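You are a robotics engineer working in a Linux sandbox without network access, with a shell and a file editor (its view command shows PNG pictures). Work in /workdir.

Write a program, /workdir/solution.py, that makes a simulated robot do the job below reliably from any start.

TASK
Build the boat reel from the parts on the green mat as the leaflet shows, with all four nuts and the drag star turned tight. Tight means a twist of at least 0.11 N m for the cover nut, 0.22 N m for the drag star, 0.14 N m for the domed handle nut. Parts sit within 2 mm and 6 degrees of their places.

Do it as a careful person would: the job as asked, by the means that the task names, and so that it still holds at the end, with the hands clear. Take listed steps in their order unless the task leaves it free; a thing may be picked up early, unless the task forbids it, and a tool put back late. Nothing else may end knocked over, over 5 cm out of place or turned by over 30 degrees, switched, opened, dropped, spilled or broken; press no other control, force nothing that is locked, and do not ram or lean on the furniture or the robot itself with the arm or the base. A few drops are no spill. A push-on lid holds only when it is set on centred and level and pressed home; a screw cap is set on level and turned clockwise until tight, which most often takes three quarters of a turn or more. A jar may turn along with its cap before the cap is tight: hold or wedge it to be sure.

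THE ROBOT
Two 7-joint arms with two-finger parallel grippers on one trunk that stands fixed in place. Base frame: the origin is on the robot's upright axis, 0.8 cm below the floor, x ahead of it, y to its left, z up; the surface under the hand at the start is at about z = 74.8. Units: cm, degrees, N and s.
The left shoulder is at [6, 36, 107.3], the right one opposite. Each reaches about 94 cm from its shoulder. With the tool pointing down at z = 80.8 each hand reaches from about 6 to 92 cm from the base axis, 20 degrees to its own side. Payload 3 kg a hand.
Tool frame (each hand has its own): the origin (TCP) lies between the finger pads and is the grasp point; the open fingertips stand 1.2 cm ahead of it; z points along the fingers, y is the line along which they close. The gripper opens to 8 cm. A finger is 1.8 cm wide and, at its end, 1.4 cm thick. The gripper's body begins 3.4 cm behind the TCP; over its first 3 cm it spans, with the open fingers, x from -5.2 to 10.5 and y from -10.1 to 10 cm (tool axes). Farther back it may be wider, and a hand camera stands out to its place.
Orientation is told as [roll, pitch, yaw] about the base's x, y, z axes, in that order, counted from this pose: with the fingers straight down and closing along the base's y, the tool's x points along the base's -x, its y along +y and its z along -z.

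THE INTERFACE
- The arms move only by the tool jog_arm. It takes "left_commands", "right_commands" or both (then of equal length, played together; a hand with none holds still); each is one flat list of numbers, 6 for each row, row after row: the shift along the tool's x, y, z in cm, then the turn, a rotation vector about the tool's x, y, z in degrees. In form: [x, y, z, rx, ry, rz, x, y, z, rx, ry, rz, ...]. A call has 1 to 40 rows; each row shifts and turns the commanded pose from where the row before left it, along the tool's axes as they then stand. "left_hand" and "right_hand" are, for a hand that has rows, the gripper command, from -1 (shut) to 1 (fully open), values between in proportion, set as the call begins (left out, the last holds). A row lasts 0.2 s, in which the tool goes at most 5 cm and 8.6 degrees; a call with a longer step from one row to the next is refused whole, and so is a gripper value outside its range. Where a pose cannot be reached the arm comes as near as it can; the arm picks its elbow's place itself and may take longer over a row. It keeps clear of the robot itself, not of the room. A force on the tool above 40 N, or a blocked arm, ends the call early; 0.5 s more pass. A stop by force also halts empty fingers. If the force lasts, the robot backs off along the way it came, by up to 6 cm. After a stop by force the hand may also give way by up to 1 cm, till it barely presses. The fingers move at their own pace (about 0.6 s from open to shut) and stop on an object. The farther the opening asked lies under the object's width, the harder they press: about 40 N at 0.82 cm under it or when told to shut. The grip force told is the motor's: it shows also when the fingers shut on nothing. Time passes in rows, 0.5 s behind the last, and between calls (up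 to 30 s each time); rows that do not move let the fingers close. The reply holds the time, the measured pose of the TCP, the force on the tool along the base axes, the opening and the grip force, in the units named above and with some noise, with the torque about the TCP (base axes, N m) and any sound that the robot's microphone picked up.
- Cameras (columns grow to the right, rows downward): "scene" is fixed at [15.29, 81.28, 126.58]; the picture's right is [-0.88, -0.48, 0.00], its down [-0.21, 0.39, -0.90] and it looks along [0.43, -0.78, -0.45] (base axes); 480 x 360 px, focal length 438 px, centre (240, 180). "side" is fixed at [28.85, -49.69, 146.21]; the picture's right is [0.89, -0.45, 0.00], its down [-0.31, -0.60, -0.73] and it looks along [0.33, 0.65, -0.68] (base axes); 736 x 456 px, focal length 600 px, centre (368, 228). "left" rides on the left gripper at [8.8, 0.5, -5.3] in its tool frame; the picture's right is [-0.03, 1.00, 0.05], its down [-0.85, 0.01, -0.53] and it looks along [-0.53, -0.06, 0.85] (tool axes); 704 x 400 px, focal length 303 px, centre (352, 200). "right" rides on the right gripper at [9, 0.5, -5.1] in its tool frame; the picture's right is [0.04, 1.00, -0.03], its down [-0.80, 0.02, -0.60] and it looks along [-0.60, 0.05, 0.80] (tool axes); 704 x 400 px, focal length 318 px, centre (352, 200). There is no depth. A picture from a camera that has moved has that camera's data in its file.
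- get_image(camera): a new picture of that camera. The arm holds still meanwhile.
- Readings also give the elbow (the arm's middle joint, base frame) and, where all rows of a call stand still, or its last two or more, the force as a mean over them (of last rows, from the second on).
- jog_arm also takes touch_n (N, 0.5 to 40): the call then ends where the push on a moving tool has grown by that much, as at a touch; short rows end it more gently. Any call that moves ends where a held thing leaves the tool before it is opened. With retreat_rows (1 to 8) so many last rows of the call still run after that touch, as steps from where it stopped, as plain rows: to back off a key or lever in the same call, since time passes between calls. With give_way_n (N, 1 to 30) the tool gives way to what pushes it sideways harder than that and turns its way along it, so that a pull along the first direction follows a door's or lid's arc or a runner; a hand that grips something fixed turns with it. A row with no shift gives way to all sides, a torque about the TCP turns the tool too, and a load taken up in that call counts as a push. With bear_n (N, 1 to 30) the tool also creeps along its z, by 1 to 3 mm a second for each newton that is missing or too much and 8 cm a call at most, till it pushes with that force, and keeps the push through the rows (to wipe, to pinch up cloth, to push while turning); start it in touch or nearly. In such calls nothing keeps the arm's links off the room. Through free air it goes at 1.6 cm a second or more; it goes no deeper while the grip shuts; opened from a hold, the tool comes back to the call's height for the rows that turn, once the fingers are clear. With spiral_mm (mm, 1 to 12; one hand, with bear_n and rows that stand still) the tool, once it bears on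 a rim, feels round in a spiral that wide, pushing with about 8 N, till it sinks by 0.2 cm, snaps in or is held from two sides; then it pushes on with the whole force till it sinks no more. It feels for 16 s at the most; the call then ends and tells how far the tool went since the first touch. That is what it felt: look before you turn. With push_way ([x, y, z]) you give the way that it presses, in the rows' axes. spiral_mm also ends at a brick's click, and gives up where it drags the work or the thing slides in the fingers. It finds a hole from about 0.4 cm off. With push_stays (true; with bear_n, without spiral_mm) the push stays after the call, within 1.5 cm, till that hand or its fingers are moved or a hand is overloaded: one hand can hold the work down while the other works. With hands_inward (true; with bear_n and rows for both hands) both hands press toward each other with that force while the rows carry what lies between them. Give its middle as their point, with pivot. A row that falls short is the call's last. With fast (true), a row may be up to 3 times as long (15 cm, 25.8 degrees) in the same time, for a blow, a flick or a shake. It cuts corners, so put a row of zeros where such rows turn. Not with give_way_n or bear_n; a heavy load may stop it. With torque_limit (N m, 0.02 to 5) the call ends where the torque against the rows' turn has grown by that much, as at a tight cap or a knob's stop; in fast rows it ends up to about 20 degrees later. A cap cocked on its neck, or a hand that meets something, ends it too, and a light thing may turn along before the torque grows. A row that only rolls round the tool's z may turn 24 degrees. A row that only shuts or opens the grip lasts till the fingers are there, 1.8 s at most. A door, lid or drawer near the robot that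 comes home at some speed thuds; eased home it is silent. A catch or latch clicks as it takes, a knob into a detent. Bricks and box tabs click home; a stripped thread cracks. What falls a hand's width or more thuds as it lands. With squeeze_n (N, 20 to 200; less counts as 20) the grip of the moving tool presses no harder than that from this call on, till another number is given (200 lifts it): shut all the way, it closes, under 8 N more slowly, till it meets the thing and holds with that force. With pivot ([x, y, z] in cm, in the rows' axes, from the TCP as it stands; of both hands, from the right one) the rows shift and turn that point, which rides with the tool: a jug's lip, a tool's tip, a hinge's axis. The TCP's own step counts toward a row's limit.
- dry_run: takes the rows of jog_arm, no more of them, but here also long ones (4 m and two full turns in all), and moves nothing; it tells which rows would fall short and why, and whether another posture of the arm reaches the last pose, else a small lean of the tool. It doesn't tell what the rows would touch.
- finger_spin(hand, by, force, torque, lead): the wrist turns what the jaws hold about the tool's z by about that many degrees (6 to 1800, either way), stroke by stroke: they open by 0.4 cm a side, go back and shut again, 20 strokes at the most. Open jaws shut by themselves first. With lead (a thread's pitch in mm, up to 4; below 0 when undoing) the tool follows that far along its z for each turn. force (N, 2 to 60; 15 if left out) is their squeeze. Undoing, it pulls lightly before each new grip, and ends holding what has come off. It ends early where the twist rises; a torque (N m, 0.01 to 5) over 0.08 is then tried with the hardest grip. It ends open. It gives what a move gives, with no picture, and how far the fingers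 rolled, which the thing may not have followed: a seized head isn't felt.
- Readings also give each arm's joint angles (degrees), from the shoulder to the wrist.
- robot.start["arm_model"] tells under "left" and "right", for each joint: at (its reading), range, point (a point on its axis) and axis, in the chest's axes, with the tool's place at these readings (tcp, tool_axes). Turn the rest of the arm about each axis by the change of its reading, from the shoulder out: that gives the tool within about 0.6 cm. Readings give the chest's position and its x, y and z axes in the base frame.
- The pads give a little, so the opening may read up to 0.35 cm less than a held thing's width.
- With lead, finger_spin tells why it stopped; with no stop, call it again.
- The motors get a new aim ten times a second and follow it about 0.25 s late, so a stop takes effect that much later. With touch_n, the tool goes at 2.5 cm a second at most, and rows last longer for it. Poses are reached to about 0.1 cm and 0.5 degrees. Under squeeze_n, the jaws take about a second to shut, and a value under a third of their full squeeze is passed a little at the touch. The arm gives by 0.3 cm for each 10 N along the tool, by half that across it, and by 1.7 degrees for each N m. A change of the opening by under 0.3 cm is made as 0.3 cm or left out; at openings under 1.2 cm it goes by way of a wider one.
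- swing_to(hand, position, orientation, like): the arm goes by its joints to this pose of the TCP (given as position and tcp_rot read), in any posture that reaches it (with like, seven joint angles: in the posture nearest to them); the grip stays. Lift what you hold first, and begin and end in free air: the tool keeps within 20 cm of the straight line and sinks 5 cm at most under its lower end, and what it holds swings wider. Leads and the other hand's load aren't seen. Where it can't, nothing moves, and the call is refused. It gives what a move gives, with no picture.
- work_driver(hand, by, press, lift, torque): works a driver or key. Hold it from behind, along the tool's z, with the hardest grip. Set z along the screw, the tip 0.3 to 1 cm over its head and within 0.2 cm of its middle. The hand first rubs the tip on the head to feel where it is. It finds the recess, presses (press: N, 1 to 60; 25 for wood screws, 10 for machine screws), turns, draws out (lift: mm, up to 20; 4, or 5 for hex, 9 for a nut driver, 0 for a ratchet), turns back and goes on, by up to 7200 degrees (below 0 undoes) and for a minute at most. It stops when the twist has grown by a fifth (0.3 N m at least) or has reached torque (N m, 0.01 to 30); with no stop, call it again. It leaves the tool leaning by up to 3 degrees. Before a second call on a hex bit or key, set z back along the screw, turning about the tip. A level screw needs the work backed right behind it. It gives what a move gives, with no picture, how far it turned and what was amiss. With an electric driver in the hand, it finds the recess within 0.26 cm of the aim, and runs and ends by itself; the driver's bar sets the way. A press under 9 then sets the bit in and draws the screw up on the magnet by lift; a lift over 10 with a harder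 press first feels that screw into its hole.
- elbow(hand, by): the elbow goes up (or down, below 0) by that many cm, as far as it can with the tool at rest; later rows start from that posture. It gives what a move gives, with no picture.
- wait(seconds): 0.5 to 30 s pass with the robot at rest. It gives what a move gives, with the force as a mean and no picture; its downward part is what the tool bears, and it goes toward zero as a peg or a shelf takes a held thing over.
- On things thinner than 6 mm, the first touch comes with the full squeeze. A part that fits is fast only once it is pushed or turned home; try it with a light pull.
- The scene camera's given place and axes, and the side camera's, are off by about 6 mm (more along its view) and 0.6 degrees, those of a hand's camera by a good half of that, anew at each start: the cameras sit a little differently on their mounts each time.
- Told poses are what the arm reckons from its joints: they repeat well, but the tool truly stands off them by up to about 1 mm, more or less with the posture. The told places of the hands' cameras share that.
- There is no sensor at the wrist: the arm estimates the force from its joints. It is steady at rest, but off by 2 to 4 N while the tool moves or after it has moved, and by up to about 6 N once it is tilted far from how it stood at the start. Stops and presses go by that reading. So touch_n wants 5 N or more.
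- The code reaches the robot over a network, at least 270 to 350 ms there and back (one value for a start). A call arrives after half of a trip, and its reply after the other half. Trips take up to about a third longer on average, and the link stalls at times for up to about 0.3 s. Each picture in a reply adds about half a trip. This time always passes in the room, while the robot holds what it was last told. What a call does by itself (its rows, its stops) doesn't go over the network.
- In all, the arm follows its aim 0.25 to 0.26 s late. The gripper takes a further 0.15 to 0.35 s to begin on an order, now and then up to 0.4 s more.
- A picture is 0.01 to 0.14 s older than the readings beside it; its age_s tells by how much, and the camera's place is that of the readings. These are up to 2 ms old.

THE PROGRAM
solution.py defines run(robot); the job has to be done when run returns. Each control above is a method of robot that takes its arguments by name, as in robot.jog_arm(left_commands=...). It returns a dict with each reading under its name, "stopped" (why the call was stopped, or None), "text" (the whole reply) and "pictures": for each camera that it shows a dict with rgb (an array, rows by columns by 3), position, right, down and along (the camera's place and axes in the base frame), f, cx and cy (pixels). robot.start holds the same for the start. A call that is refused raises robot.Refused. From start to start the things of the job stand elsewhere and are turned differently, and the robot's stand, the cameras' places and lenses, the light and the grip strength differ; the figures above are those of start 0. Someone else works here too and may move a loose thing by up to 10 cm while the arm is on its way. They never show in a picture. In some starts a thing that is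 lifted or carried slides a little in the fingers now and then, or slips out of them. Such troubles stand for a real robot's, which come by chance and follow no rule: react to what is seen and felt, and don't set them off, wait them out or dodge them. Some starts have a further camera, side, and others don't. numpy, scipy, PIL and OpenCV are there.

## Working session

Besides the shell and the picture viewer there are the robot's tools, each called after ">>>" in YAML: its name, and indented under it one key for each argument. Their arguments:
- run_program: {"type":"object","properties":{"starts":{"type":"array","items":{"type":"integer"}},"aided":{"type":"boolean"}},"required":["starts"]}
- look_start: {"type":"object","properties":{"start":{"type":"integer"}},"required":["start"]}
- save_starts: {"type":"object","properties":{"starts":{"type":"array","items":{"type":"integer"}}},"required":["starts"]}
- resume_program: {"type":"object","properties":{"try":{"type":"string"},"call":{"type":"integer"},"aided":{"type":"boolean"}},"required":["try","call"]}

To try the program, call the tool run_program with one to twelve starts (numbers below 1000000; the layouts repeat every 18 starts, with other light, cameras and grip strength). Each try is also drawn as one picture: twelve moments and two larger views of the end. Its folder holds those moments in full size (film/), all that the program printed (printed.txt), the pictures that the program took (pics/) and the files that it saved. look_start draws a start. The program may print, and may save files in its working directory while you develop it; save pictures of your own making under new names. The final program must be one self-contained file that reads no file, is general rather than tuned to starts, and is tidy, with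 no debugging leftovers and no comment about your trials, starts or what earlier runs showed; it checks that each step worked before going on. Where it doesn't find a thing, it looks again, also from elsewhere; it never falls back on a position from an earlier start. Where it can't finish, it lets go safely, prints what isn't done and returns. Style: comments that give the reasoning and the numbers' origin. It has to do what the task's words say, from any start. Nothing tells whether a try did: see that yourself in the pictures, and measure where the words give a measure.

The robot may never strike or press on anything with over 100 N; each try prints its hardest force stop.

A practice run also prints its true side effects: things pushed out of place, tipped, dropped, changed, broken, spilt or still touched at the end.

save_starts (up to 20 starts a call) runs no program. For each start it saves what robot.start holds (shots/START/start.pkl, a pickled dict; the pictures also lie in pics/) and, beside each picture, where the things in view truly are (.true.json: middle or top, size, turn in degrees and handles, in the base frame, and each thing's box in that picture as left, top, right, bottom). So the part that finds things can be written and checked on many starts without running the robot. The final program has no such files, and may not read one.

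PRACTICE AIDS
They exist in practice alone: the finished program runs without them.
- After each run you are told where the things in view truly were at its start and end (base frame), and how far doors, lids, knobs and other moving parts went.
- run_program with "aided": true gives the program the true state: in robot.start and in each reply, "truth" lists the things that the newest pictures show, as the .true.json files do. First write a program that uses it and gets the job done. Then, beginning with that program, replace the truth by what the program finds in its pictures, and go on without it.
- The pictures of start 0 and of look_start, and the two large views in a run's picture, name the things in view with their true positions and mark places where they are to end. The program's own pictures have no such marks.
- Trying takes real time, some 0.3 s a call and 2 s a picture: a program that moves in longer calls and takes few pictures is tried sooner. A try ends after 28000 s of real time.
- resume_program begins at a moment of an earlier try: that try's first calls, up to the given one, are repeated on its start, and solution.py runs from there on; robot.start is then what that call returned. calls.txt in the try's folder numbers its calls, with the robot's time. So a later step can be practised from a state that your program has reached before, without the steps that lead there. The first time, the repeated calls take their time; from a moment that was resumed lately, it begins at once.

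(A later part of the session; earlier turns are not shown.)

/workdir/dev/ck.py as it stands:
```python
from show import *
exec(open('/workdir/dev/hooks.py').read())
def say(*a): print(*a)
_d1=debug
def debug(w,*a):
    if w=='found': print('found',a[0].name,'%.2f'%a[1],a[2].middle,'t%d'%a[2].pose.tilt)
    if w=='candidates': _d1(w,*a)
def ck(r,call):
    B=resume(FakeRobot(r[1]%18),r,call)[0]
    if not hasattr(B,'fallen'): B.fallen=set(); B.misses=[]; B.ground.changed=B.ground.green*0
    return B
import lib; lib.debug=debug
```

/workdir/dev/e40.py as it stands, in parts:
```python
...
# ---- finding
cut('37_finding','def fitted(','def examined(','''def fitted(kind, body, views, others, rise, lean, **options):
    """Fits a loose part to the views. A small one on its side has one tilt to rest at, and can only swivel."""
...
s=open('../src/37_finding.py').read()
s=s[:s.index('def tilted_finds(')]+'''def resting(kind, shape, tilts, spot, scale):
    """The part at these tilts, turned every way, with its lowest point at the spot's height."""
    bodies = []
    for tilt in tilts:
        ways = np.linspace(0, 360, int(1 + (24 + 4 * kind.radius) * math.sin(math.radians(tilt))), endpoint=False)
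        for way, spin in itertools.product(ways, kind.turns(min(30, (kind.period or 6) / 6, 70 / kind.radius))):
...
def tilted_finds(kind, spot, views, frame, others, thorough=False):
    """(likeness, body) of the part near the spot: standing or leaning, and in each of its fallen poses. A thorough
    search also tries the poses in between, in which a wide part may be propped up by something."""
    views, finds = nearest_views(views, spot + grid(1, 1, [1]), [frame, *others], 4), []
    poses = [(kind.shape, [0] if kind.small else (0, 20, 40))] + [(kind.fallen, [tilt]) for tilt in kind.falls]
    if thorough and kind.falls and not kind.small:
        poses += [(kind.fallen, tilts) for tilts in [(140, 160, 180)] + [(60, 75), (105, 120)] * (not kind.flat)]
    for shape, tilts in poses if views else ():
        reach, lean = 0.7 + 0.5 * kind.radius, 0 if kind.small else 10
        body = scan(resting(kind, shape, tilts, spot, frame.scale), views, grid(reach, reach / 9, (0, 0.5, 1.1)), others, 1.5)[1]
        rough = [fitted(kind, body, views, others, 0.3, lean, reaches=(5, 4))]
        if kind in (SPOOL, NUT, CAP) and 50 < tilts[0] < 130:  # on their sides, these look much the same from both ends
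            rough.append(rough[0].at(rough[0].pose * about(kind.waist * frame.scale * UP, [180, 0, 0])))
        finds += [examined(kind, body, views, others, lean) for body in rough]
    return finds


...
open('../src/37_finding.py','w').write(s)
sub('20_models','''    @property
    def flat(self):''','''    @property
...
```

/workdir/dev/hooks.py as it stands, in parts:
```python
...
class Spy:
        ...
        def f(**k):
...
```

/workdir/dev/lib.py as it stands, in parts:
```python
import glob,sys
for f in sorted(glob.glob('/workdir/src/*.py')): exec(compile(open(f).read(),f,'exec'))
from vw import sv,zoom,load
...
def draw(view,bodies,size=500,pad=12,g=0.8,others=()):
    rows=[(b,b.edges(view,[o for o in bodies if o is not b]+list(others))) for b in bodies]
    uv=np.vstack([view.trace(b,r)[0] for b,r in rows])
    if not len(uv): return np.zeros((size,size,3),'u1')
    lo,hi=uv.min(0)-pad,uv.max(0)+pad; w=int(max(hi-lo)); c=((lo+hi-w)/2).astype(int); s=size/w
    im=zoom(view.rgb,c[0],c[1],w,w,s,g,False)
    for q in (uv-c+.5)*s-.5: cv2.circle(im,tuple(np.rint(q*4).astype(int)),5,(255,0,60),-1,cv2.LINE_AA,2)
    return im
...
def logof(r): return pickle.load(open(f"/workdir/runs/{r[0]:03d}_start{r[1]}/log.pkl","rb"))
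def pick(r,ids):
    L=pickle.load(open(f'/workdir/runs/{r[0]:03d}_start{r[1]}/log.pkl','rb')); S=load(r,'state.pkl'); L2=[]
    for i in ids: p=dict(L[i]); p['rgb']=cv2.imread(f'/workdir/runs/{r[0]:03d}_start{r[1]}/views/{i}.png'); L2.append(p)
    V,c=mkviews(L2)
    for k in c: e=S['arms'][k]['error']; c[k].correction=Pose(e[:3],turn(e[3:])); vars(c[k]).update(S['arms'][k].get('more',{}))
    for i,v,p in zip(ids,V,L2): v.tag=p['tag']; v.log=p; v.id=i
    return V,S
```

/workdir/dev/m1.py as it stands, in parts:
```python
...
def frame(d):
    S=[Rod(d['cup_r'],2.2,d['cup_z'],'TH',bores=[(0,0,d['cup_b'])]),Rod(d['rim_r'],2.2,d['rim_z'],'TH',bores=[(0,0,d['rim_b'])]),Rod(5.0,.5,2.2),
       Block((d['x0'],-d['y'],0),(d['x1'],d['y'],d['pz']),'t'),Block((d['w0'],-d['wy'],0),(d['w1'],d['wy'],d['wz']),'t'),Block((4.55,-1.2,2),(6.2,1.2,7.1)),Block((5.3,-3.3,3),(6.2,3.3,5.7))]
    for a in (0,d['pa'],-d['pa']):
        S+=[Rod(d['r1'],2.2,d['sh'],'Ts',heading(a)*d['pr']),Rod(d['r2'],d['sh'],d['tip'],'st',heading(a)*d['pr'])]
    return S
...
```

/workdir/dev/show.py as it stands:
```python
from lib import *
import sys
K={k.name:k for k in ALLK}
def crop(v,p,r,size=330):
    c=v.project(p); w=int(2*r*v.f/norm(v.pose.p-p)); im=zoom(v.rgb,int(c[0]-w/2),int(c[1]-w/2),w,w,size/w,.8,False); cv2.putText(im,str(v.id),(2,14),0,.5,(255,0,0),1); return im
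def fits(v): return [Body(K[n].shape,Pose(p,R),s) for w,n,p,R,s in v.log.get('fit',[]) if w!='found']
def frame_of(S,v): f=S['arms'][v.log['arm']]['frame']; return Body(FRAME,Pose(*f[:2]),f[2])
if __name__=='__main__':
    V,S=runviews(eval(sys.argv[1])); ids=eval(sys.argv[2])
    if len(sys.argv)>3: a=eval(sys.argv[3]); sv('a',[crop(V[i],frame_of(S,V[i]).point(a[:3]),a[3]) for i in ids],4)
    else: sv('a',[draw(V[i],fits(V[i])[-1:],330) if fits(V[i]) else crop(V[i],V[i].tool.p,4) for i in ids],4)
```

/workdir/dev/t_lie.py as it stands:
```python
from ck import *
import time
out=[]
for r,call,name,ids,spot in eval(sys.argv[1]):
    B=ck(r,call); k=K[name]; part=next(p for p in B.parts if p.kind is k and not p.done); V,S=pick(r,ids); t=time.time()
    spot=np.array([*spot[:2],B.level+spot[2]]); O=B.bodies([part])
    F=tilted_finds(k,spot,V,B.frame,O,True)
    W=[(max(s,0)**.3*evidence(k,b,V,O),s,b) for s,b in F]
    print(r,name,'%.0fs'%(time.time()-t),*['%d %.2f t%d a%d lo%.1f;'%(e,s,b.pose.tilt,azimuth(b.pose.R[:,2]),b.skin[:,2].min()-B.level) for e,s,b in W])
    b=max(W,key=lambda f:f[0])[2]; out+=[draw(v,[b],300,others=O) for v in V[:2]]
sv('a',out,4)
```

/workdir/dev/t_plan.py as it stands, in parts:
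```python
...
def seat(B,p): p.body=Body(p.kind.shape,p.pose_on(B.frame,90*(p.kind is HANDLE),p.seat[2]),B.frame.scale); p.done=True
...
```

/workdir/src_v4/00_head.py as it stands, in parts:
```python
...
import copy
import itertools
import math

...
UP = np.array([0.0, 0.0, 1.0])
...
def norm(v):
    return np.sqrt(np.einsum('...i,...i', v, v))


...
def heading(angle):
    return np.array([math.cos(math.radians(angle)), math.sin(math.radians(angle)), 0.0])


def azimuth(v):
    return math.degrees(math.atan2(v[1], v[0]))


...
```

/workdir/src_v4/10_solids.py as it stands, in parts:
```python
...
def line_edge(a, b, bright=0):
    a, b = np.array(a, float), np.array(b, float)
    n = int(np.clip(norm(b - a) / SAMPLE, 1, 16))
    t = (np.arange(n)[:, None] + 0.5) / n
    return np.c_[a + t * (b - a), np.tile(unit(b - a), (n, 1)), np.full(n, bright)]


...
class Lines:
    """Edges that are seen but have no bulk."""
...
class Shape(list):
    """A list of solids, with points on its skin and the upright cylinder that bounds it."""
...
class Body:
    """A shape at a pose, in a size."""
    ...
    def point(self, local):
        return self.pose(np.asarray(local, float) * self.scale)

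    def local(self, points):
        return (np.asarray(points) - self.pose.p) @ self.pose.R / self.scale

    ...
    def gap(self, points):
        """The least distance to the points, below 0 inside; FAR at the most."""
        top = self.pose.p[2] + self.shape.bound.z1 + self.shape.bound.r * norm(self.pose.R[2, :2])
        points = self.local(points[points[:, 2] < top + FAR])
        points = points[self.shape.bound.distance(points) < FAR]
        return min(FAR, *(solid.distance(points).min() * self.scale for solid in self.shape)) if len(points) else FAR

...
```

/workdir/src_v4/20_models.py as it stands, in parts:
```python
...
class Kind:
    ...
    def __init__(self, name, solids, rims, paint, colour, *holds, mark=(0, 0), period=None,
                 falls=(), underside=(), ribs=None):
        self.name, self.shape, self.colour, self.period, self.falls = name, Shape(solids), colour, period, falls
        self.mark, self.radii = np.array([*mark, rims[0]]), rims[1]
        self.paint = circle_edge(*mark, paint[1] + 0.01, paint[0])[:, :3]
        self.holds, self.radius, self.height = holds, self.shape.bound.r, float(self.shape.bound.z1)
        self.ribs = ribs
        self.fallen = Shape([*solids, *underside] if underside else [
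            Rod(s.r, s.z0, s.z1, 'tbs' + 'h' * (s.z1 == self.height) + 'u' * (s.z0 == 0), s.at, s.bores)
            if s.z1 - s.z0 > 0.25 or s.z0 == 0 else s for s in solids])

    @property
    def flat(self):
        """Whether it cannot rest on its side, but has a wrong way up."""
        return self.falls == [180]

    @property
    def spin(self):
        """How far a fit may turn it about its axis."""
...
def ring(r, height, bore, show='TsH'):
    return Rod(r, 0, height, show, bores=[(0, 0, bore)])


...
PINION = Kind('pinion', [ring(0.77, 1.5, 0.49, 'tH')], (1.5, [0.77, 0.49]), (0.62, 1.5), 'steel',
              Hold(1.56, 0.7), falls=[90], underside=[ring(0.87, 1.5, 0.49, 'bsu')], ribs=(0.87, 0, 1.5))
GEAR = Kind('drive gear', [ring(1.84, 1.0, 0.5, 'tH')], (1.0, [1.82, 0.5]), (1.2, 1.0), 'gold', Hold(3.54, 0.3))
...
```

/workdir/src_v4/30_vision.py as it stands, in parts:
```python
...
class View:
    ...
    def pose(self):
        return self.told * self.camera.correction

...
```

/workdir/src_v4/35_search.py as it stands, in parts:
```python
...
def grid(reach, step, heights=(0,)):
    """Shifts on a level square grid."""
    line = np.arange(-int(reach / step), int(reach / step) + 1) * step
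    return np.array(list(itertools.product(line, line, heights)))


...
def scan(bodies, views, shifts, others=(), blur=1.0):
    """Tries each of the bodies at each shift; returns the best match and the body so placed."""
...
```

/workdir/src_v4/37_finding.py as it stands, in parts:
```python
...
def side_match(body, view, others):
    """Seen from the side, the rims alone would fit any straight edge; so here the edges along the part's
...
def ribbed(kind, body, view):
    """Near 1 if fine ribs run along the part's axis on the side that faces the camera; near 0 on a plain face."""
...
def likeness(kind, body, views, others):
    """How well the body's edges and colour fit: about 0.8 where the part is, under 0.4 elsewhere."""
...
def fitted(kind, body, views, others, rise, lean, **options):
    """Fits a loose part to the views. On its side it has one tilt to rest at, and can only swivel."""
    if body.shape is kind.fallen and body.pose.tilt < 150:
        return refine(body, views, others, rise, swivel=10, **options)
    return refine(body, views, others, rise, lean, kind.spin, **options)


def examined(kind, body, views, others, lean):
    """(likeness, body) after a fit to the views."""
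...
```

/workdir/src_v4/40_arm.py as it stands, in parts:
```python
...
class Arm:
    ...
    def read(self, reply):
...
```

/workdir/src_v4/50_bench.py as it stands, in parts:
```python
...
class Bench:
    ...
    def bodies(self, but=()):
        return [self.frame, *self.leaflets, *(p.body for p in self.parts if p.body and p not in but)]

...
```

```bash
cd /workdir/dev && cat > ed.py <<'E'
def path(f): return f if '/' in f else '/workdir/src/'+f+('' if f.endswith('.py') else '.py')
def sub(f,a,b,n=1):
    p=path(f); s=open(p).read(); assert s.count(a)>=1,(f,a); assert n==0 or s.count(a)==n,(f,a,s.count(a)); open(p,'w').write(s.replace(a,b))

def cut(f,a,b,new):
    p=path(f); s=open(p).read(); i=s.index(a); j=s.index(b,i) if b else len(s); open(p,'w').write(s[:i]+new+s[j:])
E
python3 e40.py; python3 t_lie.py "[((31,110),771,'handle',[223,224,225],(38.4,12.9,0)),((31,110),771,'handle',[223,224,225],(38.4,12.9,-1.8)),((32,117),138,'spool',[84,85,86],(65.6,-20,0)),((32,116),221,'spool',[77,78,79],(62.5,-19.3,0)),((32,116),246,'spool',[97,98,99],(62.5,-19.3,0)),((32,119),1129,'handle',[362,363,364],(57.8,22.7,0))]"
```

```text
(31, 110) handle 82s 3 0.21 t21 a-76 lo0.1; -11 0.17 t86 a101 lo-0.4; 42 0.42 t166 a118 lo-0.9; 17 0.21 t77 a108 lo0.5; -17 0.08 t109 a-63 lo-0.1;
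(31, 110) handle 74s 77 0.37 t24 a-105 lo-1.0; 4 0.17 t86 a101 lo-2.1; 124 0.57 t156 a47 lo-3.4; -4 0.23 t57 a0 lo-1.1; -40 0.07 t104 a-57 lo-2.0;
(32, 117) spool 7s 23 0.30 t37 a-88 lo0.7; -32 0.11 t89 a168 lo0.0; -29 0.06 t90 a-11 lo-0.0; 14 0.38 t142 a88 lo0.0; 26 0.38 t161 a92 lo-0.2; 214 0.66 t61 a-108 lo-0.0; 181 0.61 t118 a71 lo-0.0; 194 0.65 t118 a71 lo0.0; 238 0.71 t61 a-107 lo0.0;
(32, 116) spool 7s -27 0.19 t20 a142 lo-0.1; 197 0.65 t90 a159 lo-0.0; 251 0.74 t89 a-20 lo-0.0; -12 0.27 t141 a148 lo0.1; -19 0.24 t141 a142 lo0.1; -5 0.27 t74 a165 lo-0.0; 7 0.34 t104 a-15 lo-0.0; 12 0.31 t103 a-14 lo0.5; -14 0.24 t76 a165 lo0.5;
(32, 116) spool 10s -56 0.15 t19 a-59 lo0.0; 262 0.62 t90 a159 lo-0.0; 344 0.72 t89 a-20 lo-0.0; -31 0.22 t141 a118 lo-0.0; -39 0.20 t138 a-18 lo-0.1; -23 0.25 t76 a164 lo0.0; -8 0.30 t103 a-15 lo-0.0; -6 0.29 t102 a-15 lo0.1; -16 0.24 t77 a164 lo0.1;
(32, 119) handle 87s 31 0.18 t37 a14 lo0.2; 226 0.59 t89 a18 lo-0.3; 116 0.53 t117 a17 lo-0.3; 164 0.52 t92 a18 lo-0.5; 70 0.45 t104 a15 lo0.0;
```

View /workdir/v/a.png

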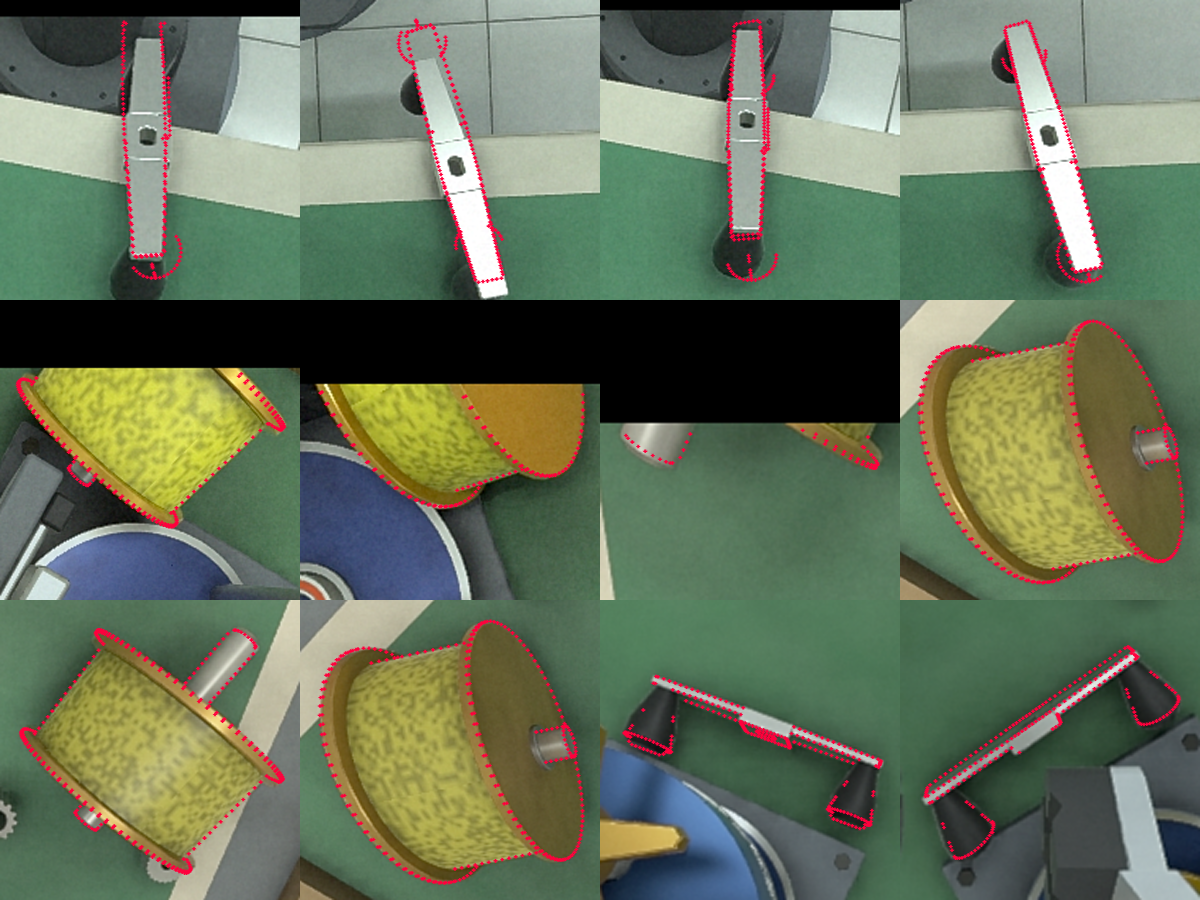

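```bash
cd /workdir/dev && cat > t_reel.py <<'E'
from ck import *
import time
out=[]
for r,call,name in eval(sys.argv[1]):
    B=ck(r,call); k=K[name]; part=next(p for p in B.parts if p.kind is k and not p.done); L=logof(r)
    ids=[i for i,l in enumerate(L) if l['call']>call and 'look_at_place' in l['by']][:3]
    V,S=pick(r,ids); t=time.time(); O=B.bodies([part])
    top=max([2.3] + [p.seat[2] + p.kind.mark[2] for p in B.parts if p.done and p.kind.radii[0] > 3])
    spots=[B.frame.point(p+top*UP) for p in grid(4.2,2.1) if norm(p)<4.8]
    F=[f for s in spots for f in tilted_finds(k,s,V,B.frame,O)]
    F.sort(key=lambda f:-f[0])
    print(r,name,ids,len(spots),'%.0fs'%(time.time()-t),*['%.2f t%d %s gap %.2f;'%(s,b.pose.tilt,B.frame.local(b.middle).round(1),B.gap(b.skin,[part])) for s,b in F[:5]])
    out+=[draw(v,[F[0][1]],300,pad=25,others=O) for v in V[:3]]
sv('a',out,3)
E
python3 t_reel.py "[((32,115),211,'pinion'),((32,121),296,'pinion'),((32,122),210,'pinion')]"
```

```text
(32, 115) pinion [74, 75, 76] 21 12s 0.33 t89 [-3.4  2.8  8.9] gap 0.05; 0.32 t89 [-3.2  2.9  9.1] gap 0.20; 0.29 t89 [-2.3 -3.9  9.4] gap -0.07; 0.19 t89 [-2.8 -3.3  7.6] gap -0.17; 0.19 t89 [-2.9 -3.3  7.7] gap -0.17;
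(32, 121) pinion [101, 102, 103] 21 13s 0.55 t89 [-2.2 -2.7  8.9] gap -0.01; 0.43 t89 [-2.2 -3.1  8.8] gap -0.07; 0.32 t89 [-2.8  3.4  7.9] gap -0.13; 0.32 t89 [-3.6 -2.3  9.1] gap 0.23; 0.24 t89 [-0.2  0.4  8.9] gap -0.38;
(32, 122) pinion [74, 75, 76] 21 13s 0.33 t89 [ 2.5 -2.4  9. ] gap 0.11; 0.33 t89 [-3.5 -2.9  9.4] gap 0.53; 0.33 t89 [-2.   3.9  8.7] gap -0.17; 0.29 t89 [-2.9  3.4 10.1] gap 0.06; 0.28 t89 [ 2.5 -3.2  8.7] gap -0.15;
```

```bash
cd /workdir/dev && sed -n '/^def edge_field/,$p' ../src/30_vision.py; cat > t_r2.py <<'E'
from ck import *
out=[]
for r,call,ids,p in [((32,115),211,[74,75,76],(-1.9,2.1,8.9)),((32,122),210,[74,75,76],(2.4,-2.7,8.9))]:
    B=ck(r,call); k=PINION; part=B.parts[4]; V,S=pick(r,ids); O=B.bodies([part])
    R=[]
    for b in resting(k,k.fallen,[90],B.frame.point([*p[:2],8.0]),B.frame.scale)[:14]:
        s,b=scan([b],V,grid(.5,.06,(0,.15)),O,1.5); e=examined(k,b,V,O,0); R.append((e[0],s,e[1]))
    print(*['a%d scan %.2f like %.2f;'%(azimuth(b.pose.R[:,2]),s,e) for e,s,b in R])
    b=max(R,key=lambda f:f[0])[2]; print([(round(side_match(b,v,O),2),round(ribbed(k,b,v),2),round(likeness(k,b,[v],O),2)) for v in V])
    out+=[draw(v,[b],300,pad=15,others=O) for v in V]
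sv('a',out,3)
E
python3 t_r2.py
```

```text
def edge_field(image, blur, faint):
    """Edge directions as doubled angles; their length goes from 0 (plain) through 0.5 (faint) to 1."""
    image = np.log(cv2.GaussianBlur(image, (0, 0), blur) + 25)  # so an edge is as strong in dim light as in bright
    gx = cv2.Sobel(image, cv2.CV_32F, 1, 0, scale=1 / 8)
    gy = cv2.Sobel(image, cv2.CV_32F, 0, 1, scale=1 / 8)
    xx, yy, xy = (gx * gx).mean(2), (gy * gy).mean(2), (gx * gy).mean(2)
    return np.dstack([xx - yy, 2 * xy]) / (xx + yy + faint ** 2)[..., None]


class Camera:
    """A hand camera. `correction` is how it truly sits against its told pose, `white` its
    colour cast and exposure."""

    def __init__(self, mount):
        self.told_mount, self.correction, self.white = mount, Pose(), np.zeros(3)

    @property
    def mount(self):
        return self.told_mount * self.correction


# Middle and spread of log(R/G) and log(B/G) against the stand's grey, and of log(G) against the mat.
COLOURS = {'mat': [(-0.37, -0.27, -0.1), (0.07, 0.1, 0.35)], 'gold': [(0.26, -0.87, 0.3), (0.09, 0.27, 0.3)],
           'steel': [(0.03, -0.06, 0.55), (0.06, 0.07, 0.25)], 'dark': [(0.04, -0.05, -0.68), (0.06, 0.08, 0.25)],
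           'red': [(0.63, -0.1, -0.2), (0.18, 0.08, 0.35)], 'blue': [(-0.28, 0.47, -0.38), (0.12, 0.13, 0.35)]}


def told_pose(picture):
    axes = np.array([picture['right'], picture['down'], picture['along']]).T
    return Pose(picture['position'], Rotation.from_matrix(axes).as_matrix())


class View:
    """One picture of a hand camera, prepared for edge work."""

    def __init__(self, picture, camera, opening):
        self.camera, self.told, self.f = camera, told_pose(picture), picture['f']
        self.centre = np.array([picture['cx'], picture['cy']]) - 0.5
        self.tool = self.told * camera.told_mount.inverse()
        self.opening = opening
        self.rgb = np.asarray(picture['rgb'])
        self.smooth = cv2.GaussianBlur(self.rgb.astype(np.float32), (0, 0), 0.6)
        self.clear = np.zeros(self.rgb.shape[:2], np.uint8)
        self.clear[3:-3, 3:-3] = 1
        for piece in finger_pieces(opening):
            hull = cv2.convexHull(np.rint(self.project(self.tool(piece))).astype(np.int32))
            cv2.fillConvexPoly(self.clear, hull, 0)
            cv2.polylines(self.clear, [hull], True, 0, 5)
        self.fields = {}

    @property
    def pose(self):
        return self.told * self.camera.correction

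    def project(self, points):
        pose = self.pose
        q = (np.asarray(points) - pose.p) @ pose.R
        return q[..., :2] / np.maximum(q[..., 2:], 0.5) * self.f + self.centre

    def rays(self, uv):
        R = self.pose.R
        return unit((np.asarray(uv, float) - self.centre) / self.f @ R[:, :2].T + R[:, 2])

    def shows(self, points):
        """Which points fall into the picture and not behind a finger."""
        return sample(self.clear, self.project(points)) > 0

    def with_fingers(self):
        """The same view with the fingers not masked."""
        view = copy.copy(self)
        view.clear = np.pad(np.ones_like(self.clear)[3:-3, 3:-3], 3)
        return view

    def tints(self, points):
        red, green, blue = np.moveaxis(np.log(sample(self.smooth, self.project(points)) + 8), -1, 0)
        return np.stack([red - green, blue - green, green], -1) - self.camera.white

    def unlike(self, points, colour, leeway=1):
        """By how many spreads the picture at these points differs from the colour."""
        middle, spread = COLOURS[colour]
        return norm((self.tints(points) - middle) / spread / leeway)

    def visible(self, points, bodies):
        points = points[self.shows(points)]
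        for body in bodies:
            points = points[~body.hides(points, self.pose.p)]
        return points

    def field(self, blur):
        if blur not in self.fields:  # a step of about a tenth in brightness counts as faint
            self.fields[blur] = edge_field(self.smooth, blur, 0.03 / (0.5 + blur))
        return self.fields[blur]

    def trace(self, body, rows):
        """Pixel places of edge samples, and their normals toward the edge's left side."""
        uv = self.project(body.point(rows[:, :3]))
        along = unit(self.project(body.point(rows[:, :3] + 0.01 * rows[:, 3:6])) - uv)
        return uv, np.c_[along[:, 1], -along[:, 0]]

    def agreement(self, uv, normal, blur):
        """1 where the picture has an edge with that normal, 0 where plain, -1 where one crosses."""
        doubled = np.stack([normal[..., 0] ** 2 - normal[..., 1] ** 2,
                            2 * normal[..., 0] * normal[..., 1]], -1)
        return (sample(self.field(blur), uv) * doubled).sum(-1)

    def nearest_edges(self, uv, normal, bright, reach):
        """How far along each normal the likeliest edge lies, in px, and a weight for it."""
        steps = np.arange(-reach - 1, reach + 1.01, 0.25)
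        sideways = np.c_[-normal[:, 1], normal[:, 0]]
        grid = (uv[:, None, None] + steps[None, :, None, None] * normal[:, None, None]
                + np.array([-1.0, 0, 1.0])[None, None, :, None] * sideways[:, None, None])
        profile = sample(self.smooth, grid).mean(2)
        profile /= profile.mean(1, keepdims=True) + 25
        slope = ndimage.gaussian_filter1d(profile, 2.0, axis=1, order=1, mode='nearest') * 4
        strength = np.sqrt((slope ** 2).mean(2))
        strength *= slope.mean(2) * bright[:, None] >= 0
        inner = strength[:, 1:-1]
        peaks = inner * (inner >= strength[:, :-2]) * (inner > strength[:, 2:]) * (abs(steps[1:-1]) <= reach)
        i = np.arange(len(uv))
        best = (np.sqrt(peaks) * np.exp(-(steps[1:-1] / reach) ** 2)).argmax(1)
        a, b, c = strength[i, best], strength[i, best + 1], strength[i, best + 2]
        offset = steps[best + 1] + 0.125 * np.clip((c - a) / np.maximum(2 * b - a - c, 1e-9), -1, 1)
        return offset, np.clip((peaks[i, best] - 0.012) / 0.05, 0, 1)


def match(body, views, others=()):
    """How well the body's edges lie on the pictures' edges: about 0.8 if it is there, 0 if not."""
    scores = []
    for view in views:
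        rows = body.edges(view, others)
        if len(rows):  # from close by, more blur evens out teeth and knurls
            blur = 0.6 if norm(view.pose.p - body.pose.p) > 19 else 1.0
            scores.append(view.agreement(*view.trace(body, rows), blur))
    scores = np.concatenate(scores) if scores else []
    return float(np.sum(scores) / (len(scores) + 5))


def adjust(scene, spread, reaches, guess=0.0):
    """Least squares on edge distances. scene(x) lists (view, body, others) for the unknowns x,
    which are expected within `spread` of 0. Returns x and its covariance."""
    spread = np.asarray(spread, float)
    x, normal_matrix = np.zeros(len(spread)) + guess, np.diag(spread ** -2.0)
    for reach in reaches:
        found = []
        for view, body, others in scene(x):
            rows = body.edges(view, others)
            uv, normal = view.trace(body, rows)
            found.append((rows, normal, *view.nearest_edges(uv, normal, rows[:, 6], reach)))

        def across(y):
            return np.concatenate([(view.project(body.point(rows[:, :3])) * normal).sum(1)
                                   for (view, body, _), (rows, normal, _, _) in zip(scene(y), found)])

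        here = across(x)
        jacobian = np.array([(across(x + 1e-3 * e) - here) / 1e-3 for e in np.eye(len(x))]).T
        offset = np.concatenate([f[2] for f in found])
        strength = np.concatenate([f[3] for f in found])
        step = np.zeros(len(x))
        for width in np.geomspace(reach, max(0.4, reach / 5), 6):
            weight = strength / (1 + ((offset - jacobian @ step) / width) ** 2) ** 2 / 0.5 ** 2
            normal_matrix = jacobian.T @ (jacobian * weight[:, None]) + np.diag(spread ** -2.0)
            step = np.linalg.solve(normal_matrix, jacobian.T @ (weight * offset) - x / spread ** 2)
        x = x + step
    return x, np.linalg.inv(normal_matrix)


a-98 scan 0.17 like 0.20; a-68 scan 0.19 like 0.20; a-68 scan 0.25 like 0.20; a-49 scan 0.24 like 0.19; a-37 scan 0.29 like 0.26; a-24 scan 0.29 like 0.28; a-14 scan 0.24 like 0.15; a-6 scan 0.36 like 0.13; a16 scan 0.26 like 0.10; a19 scan 0.25 like 0.14; a41 scan 0.23 like 0.17; a54 scan 0.37 like 0.55; a59 scan 0.39 like 0.61; a76 scan 0.23 like 0.20;
[(np.float64(0.51), np.float64(0.57), np.float64(0.69)), (np.float64(0.26), np.float64(0.59), np.float64(0.44)), (np.float64(0.48), np.float64(0.61), np.float64(0.67))]
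a-88 scan 0.27 like 0.25; a-76 scan 0.31 like 0.29; a-64 scan 0.38 like 0.30; a-54 scan 0.30 like 0.30; a-34 scan 0.25 like 0.10; a-27 scan 0.12 like 0.05; a-10 scan 0.17 like 0.12; a-2 scan 0.29 like 0.18; a17 scan 0.36 like 0.38; a23 scan 0.35 like 0.59; a32 scan 0.26 like 0.28; a48 scan 0.16 like 0.14; a68 scan 0.12 like 0.11; a77 scan 0.18 like 0.14;
[(np.float64(0.18), np.float64(0.67), np.float64(0.4)), (np.float64(0.47), np.float64(0.77), np.float64(0.73)), (np.float64(0.39), np.float64(0.75), np.float64(0.64))]
```

View /workdir/v/a.png

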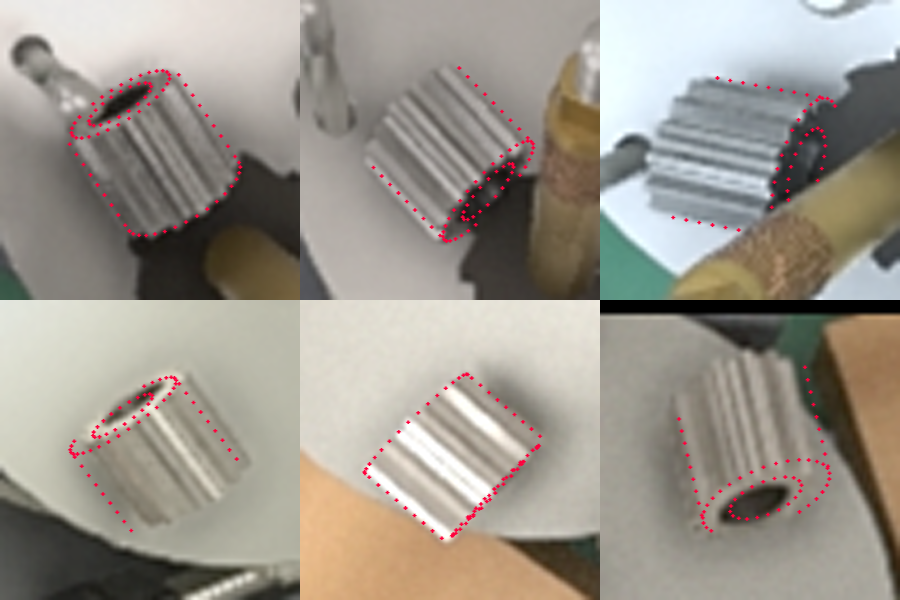

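```bash
cd /workdir/dev && sed -n '/^def line_edge/,/^class Shape/p' ../src/10_solids.py | grep -A12 "^def line_edge\|^class Lines" | head -40; cat > e41.py <<'E'
from ed import *
sub('20_models',"underside=[ring(0.87, 1.5, 0.49, 'bsu')]","underside=[ring(0.87, 1.5, 0.49, 'tbsu')]")
sub('20_models','''            if s.z1 - s.z0 > 0.25 or s.z0 == 0 else s for s in solids])
''','''            if s.z1 - s.z0 > 0.25 or s.z0 == 0 else s for s in solids])

    @functools.cached_property
    def striped(self):
        """The fallen shape with lines for its ribs, which tell a rough search which way it lies."""
        radius, *ends = self.ribs
        return Shape([*self.fallen, Lines([line_edge(*(heading(angle) * (radius + 0.02) + z * UP for z in ends))
                                           for angle in range(0, 360, 24)])])
''')
sub('00_head','import itertools\n','import functools\nimport itertools\n')
sub('37_finding','''        body = scan(resting(kind, shape, tilts, spot, frame.scale), views, grid(reach, reach / 9, (0, 0.5, 1.1)), others, 1.5)[1]
        rough = [fitted(kind, body, views, others, 0.3, lean, reaches=(5, 4))]
''','''        bodies = resting(kind, kind.striped if kind.ribs and tilts == [90] else shape, tilts, spot, frame.scale)
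        pose = scan(bodies, views, grid(reach, reach / 9, (0, 0.5, 1.1)), others, 1.5)[1].pose
        rough = [fitted(kind, Body(shape, pose, frame.scale), views, others, 0.3, lean, reaches=(5, 4))]
''')
E
python3 e41.py; python3 t_reel.py "[((32,115),211,'pinion'),((32,121),296,'pinion'),((32,122),210,'pinion')]"; cat t_fal.py fal.py
```

```text
def line_edge(a, b, bright=0):
    a, b = np.array(a, float), np.array(b, float)
    n = int(np.clip(norm(b - a) / SAMPLE, 1, 16))
    t = (np.arange(n)[:, None] + 0.5) / n
    return np.c_[a + t * (b - a), np.tile(unit(b - a), (n, 1)), np.full(n, bright)]


def circle_edge(x, y, z, r, bright=0):
    n = int(np.clip(2 * math.pi * r / SAMPLE, 20, 90))
    a = np.arange(n) * 2 * math.pi / n
    c, s = np.cos(a), np.sin(a)
    return np.c_[x + r * c, y + r * s, np.full(n, z), -s, c, np.zeros(n), np.full(n, bright)]

--
class Lines:
    """Edges that are seen but have no bulk."""

    def __init__(self, rows):
        self.rows = rows

    def edges(self, eye):
        return self.rows

    def hides(self, points, eye):
        return np.zeros(len(points), bool)

    def distance(self, points):
(32, 115) pinion [74, 75, 76] 21 18s 0.42 t89 [-2.3  2.1  8.9] gap -0.00; 0.23 t89 [-3.3  2.7  9. ] gap 0.15; 0.20 t89 [3.4 2.3 8.1] gap -0.16; 0.20 t89 [-3.  -0.6  8.9] gap -0.33; 0.20 t89 [-2.2 -3.9  9.7] gap -0.18;
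(32, 121) pinion [101, 102, 103] 21 19s 0.62 t89 [-2.1 -2.6  8.8] gap -0.02; 0.49 t89 [-2.2 -2.9  9.1] gap 0.01; 0.24 t89 [-1.9  4.1  9.3] gap -0.17; 0.22 t89 [-2.8  3.4  7.9] gap -0.14; 0.22 t89 [-2.5 -0.3  8.9] gap -0.46;
(32, 122) pinion [74, 75, 76] 21 20s 0.58 t89 [ 2.5 -2.8  8.7] gap -0.18; 0.43 t89 [ 2.6 -3.3  8.7] gap -0.19; 0.28 t89 [-3.4 -3.   9. ] gap 0.14; 0.23 t89 [-2.1  0.   9. ] gap -0.36; 0.20 t89 [-1.7  3.9  8.7] gap -0.13;
from show import *
import time
C=pickle.load(open('/tmp/fal.pkl','rb'))
def go(c):
    r,ids,n,c,t=c; k=K[n]; V,S=pick(r,ids); f=frame_of(S,V[0]); t0=time.time()
    class B: level=f.pose.p[2]
    F=tilted_finds(k,np.array([c[0]+.3,c[1]-.3,f.pose.p[2]]),V,f,[f]); E=[evidence(k,b,V,[f])*max(s,0)**.3*(.95 if b.pose.tilt>10 else 1)*(1-.4*floating(B,b)) for s,b in F]
    if not F: return []
    b=F[int(np.argmax(E))][1]
    d=abs(b.pose.tilt-t); ok=(d<12 or (180 not in k.falls and d>168)) and norm((b.middle-c)[:2])<.5
    if 1: print('ok ' if ok else 'BAD',r,ids[0],n[:8],int(t),*['t%d %.2f e%d;'%(b.pose.tilt,s,e) for (s,b),e in zip(F,E)],flush=True)
    v=max(V,key=lambda v:abs(unit(v.pose.p-b.pose.p)@b.pose.R[:,2]))
    return [draw(v,[b],150)] if 20<t<160 else []
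from multiprocessing import Pool
cv2.setNumThreads(1)
with Pool(2) as p: R=p.map(go,[c for c in C if K[c[2]].falls and eval(sys.argv[1])],1)
sv('a',sum(R,[]),8)
# list look_round view triples that show a part which fell, with truth
from show import *
import os,re
def cases(runs):
    out=[]
    for d in sorted(sum((glob.glob('/workdir/runs/%03d_start*'%r) for r in runs),[])):
        r=tuple(map(int,re.findall(r'(\d+)_start(\d+)',d)[0])); L=logof(r); T0=L[0]['truth']; seen=set()
        i=0
        while i<len(L)-2:
            if 'look_round' in L[i]['by'] and 'look_round' in L[i+2]['by']:
                c=np.mean([L[j]['position'] for j in (i,i+1,i+2)],0)
                for t in L[i+2]['truth']:
                    k=[k for k in ALLK if TNAME[k.name] in t['name']]
                    if k and norm((c-t['centre'])[:2])<11 and all(norm(np.subtract(t['centre'],u['centre']))>.5 for u in T0):
                        key=(k[0].name,*np.round(t['centre'][:2]))
                        if key not in seen and 50<t['centre'][2]<min(u['centre'][2] for u in T0)+3.6: seen.add(key); out.append((r,[i,i+1,i+2],k[0].name,t['centre'],t['tilt']))
                i+=3
            else: i+=1
    return out
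if __name__=='__main__':
    C=cases(eval(sys.argv[1])); pickle.dump(C,open('/tmp/fal.pkl','wb')); print(len(C),[(c[0][1],c[1][0],c[2],int(c[4])) for c in C])
```

```bash
cd /workdir/dev && grep -h "placed.*pinion" ../runs/031*/dbg.txt | awk '{printf "%s/%s ",$4,$6}'; echo; for s in 115 121 122; do grep -h "placed.*pinion" ../runs/032_start$s/dbg.txt | head -9 | awk '{printf "%s/%s ",$4,$6}'; done; echo; grep -n "see_how_it_lies\|look_round\|look_at_place\|radius [<>] 1.2" ../src/*.py | cut -c1-150; sed -n 1,30p ../src/00_head.py
```

```text
0.16/0.05 0.30/0.05 0.28/0.16 0.25/0.10 0.21/0.10 0.35/0.16 0.23/0.11 0.20/0.10 0.30/0.05 0.35/0.05 0.32/0.05 0.27/0.20 
0.22/-0.21 0.17/-0.21 0.23/-0.21 0.23/-0.16 0.08/0.67 0.21/0.26 0.21/-0.21 0.24/-0.21 0.22/-0.16 0.22/-0.20 0.28/0.25 0.23/-0.20 0.16/-0.20 0.27/0.20 0.25/-0.20 0.14/-0.20 0.28/0.15 0.21/-0.20 0.15/0.52 0.20/-0.21 0.15/0.52 0.15/0.41 0.16/-0.21 0.15/0.52 0.09/0.72 0.26/-0.21 0.16/-0.21 
../src/20_models.py:61:        return self.radius < 1.2
../src/60_parts.py:145:def look_at_place(bench, part):
../src/60_parts.py:154:def look_round(bench, place, least):
../src/60_parts.py:160:def see_how_it_lies(bench, part):
../src/60_parts.py:178:        look_round(bench, part.last_seen, 0.6)
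../src/60_parts.py:180:        score, rise, body = look_at_place(bench, part)
../src/60_parts.py:187:            look_round(bench, spot, 0.45)
../src/70_plan.py:133:    endways = [(kind.height, body.middle, way + side) for side in (-90, 90) if kind.radius < 1.2 and 80 < body.pose.tilt < 100]
../src/80_skills.py:230:        score, rise, body = look_at_place(bench, part)
../src/90_run.py:34:            see_how_it_lies(bench, part)
"""Builds the boat reel from the parts on the green mat, in the leaflet's order.

Every part is found by fitting an edge model of it to the hand cameras' pictures. It is
measured again in the fingers, brought over its place, lowered by feel, and looked at once
it is let go. Units: cm, degrees, N.
"""
import contextlib
import copy
import functools
import itertools
import math

import cv2
import numpy as np
from scipy import ndimage, optimize
from scipy.spatial.transform import Rotation

UP = np.array([0.0, 0.0, 1.0])


class Failed(Exception):
    """A step did not work."""


class Lost(Failed):
    """A part is no longer where it was."""


class Hopeless(Failed):
    """Trying again would not help."""
```

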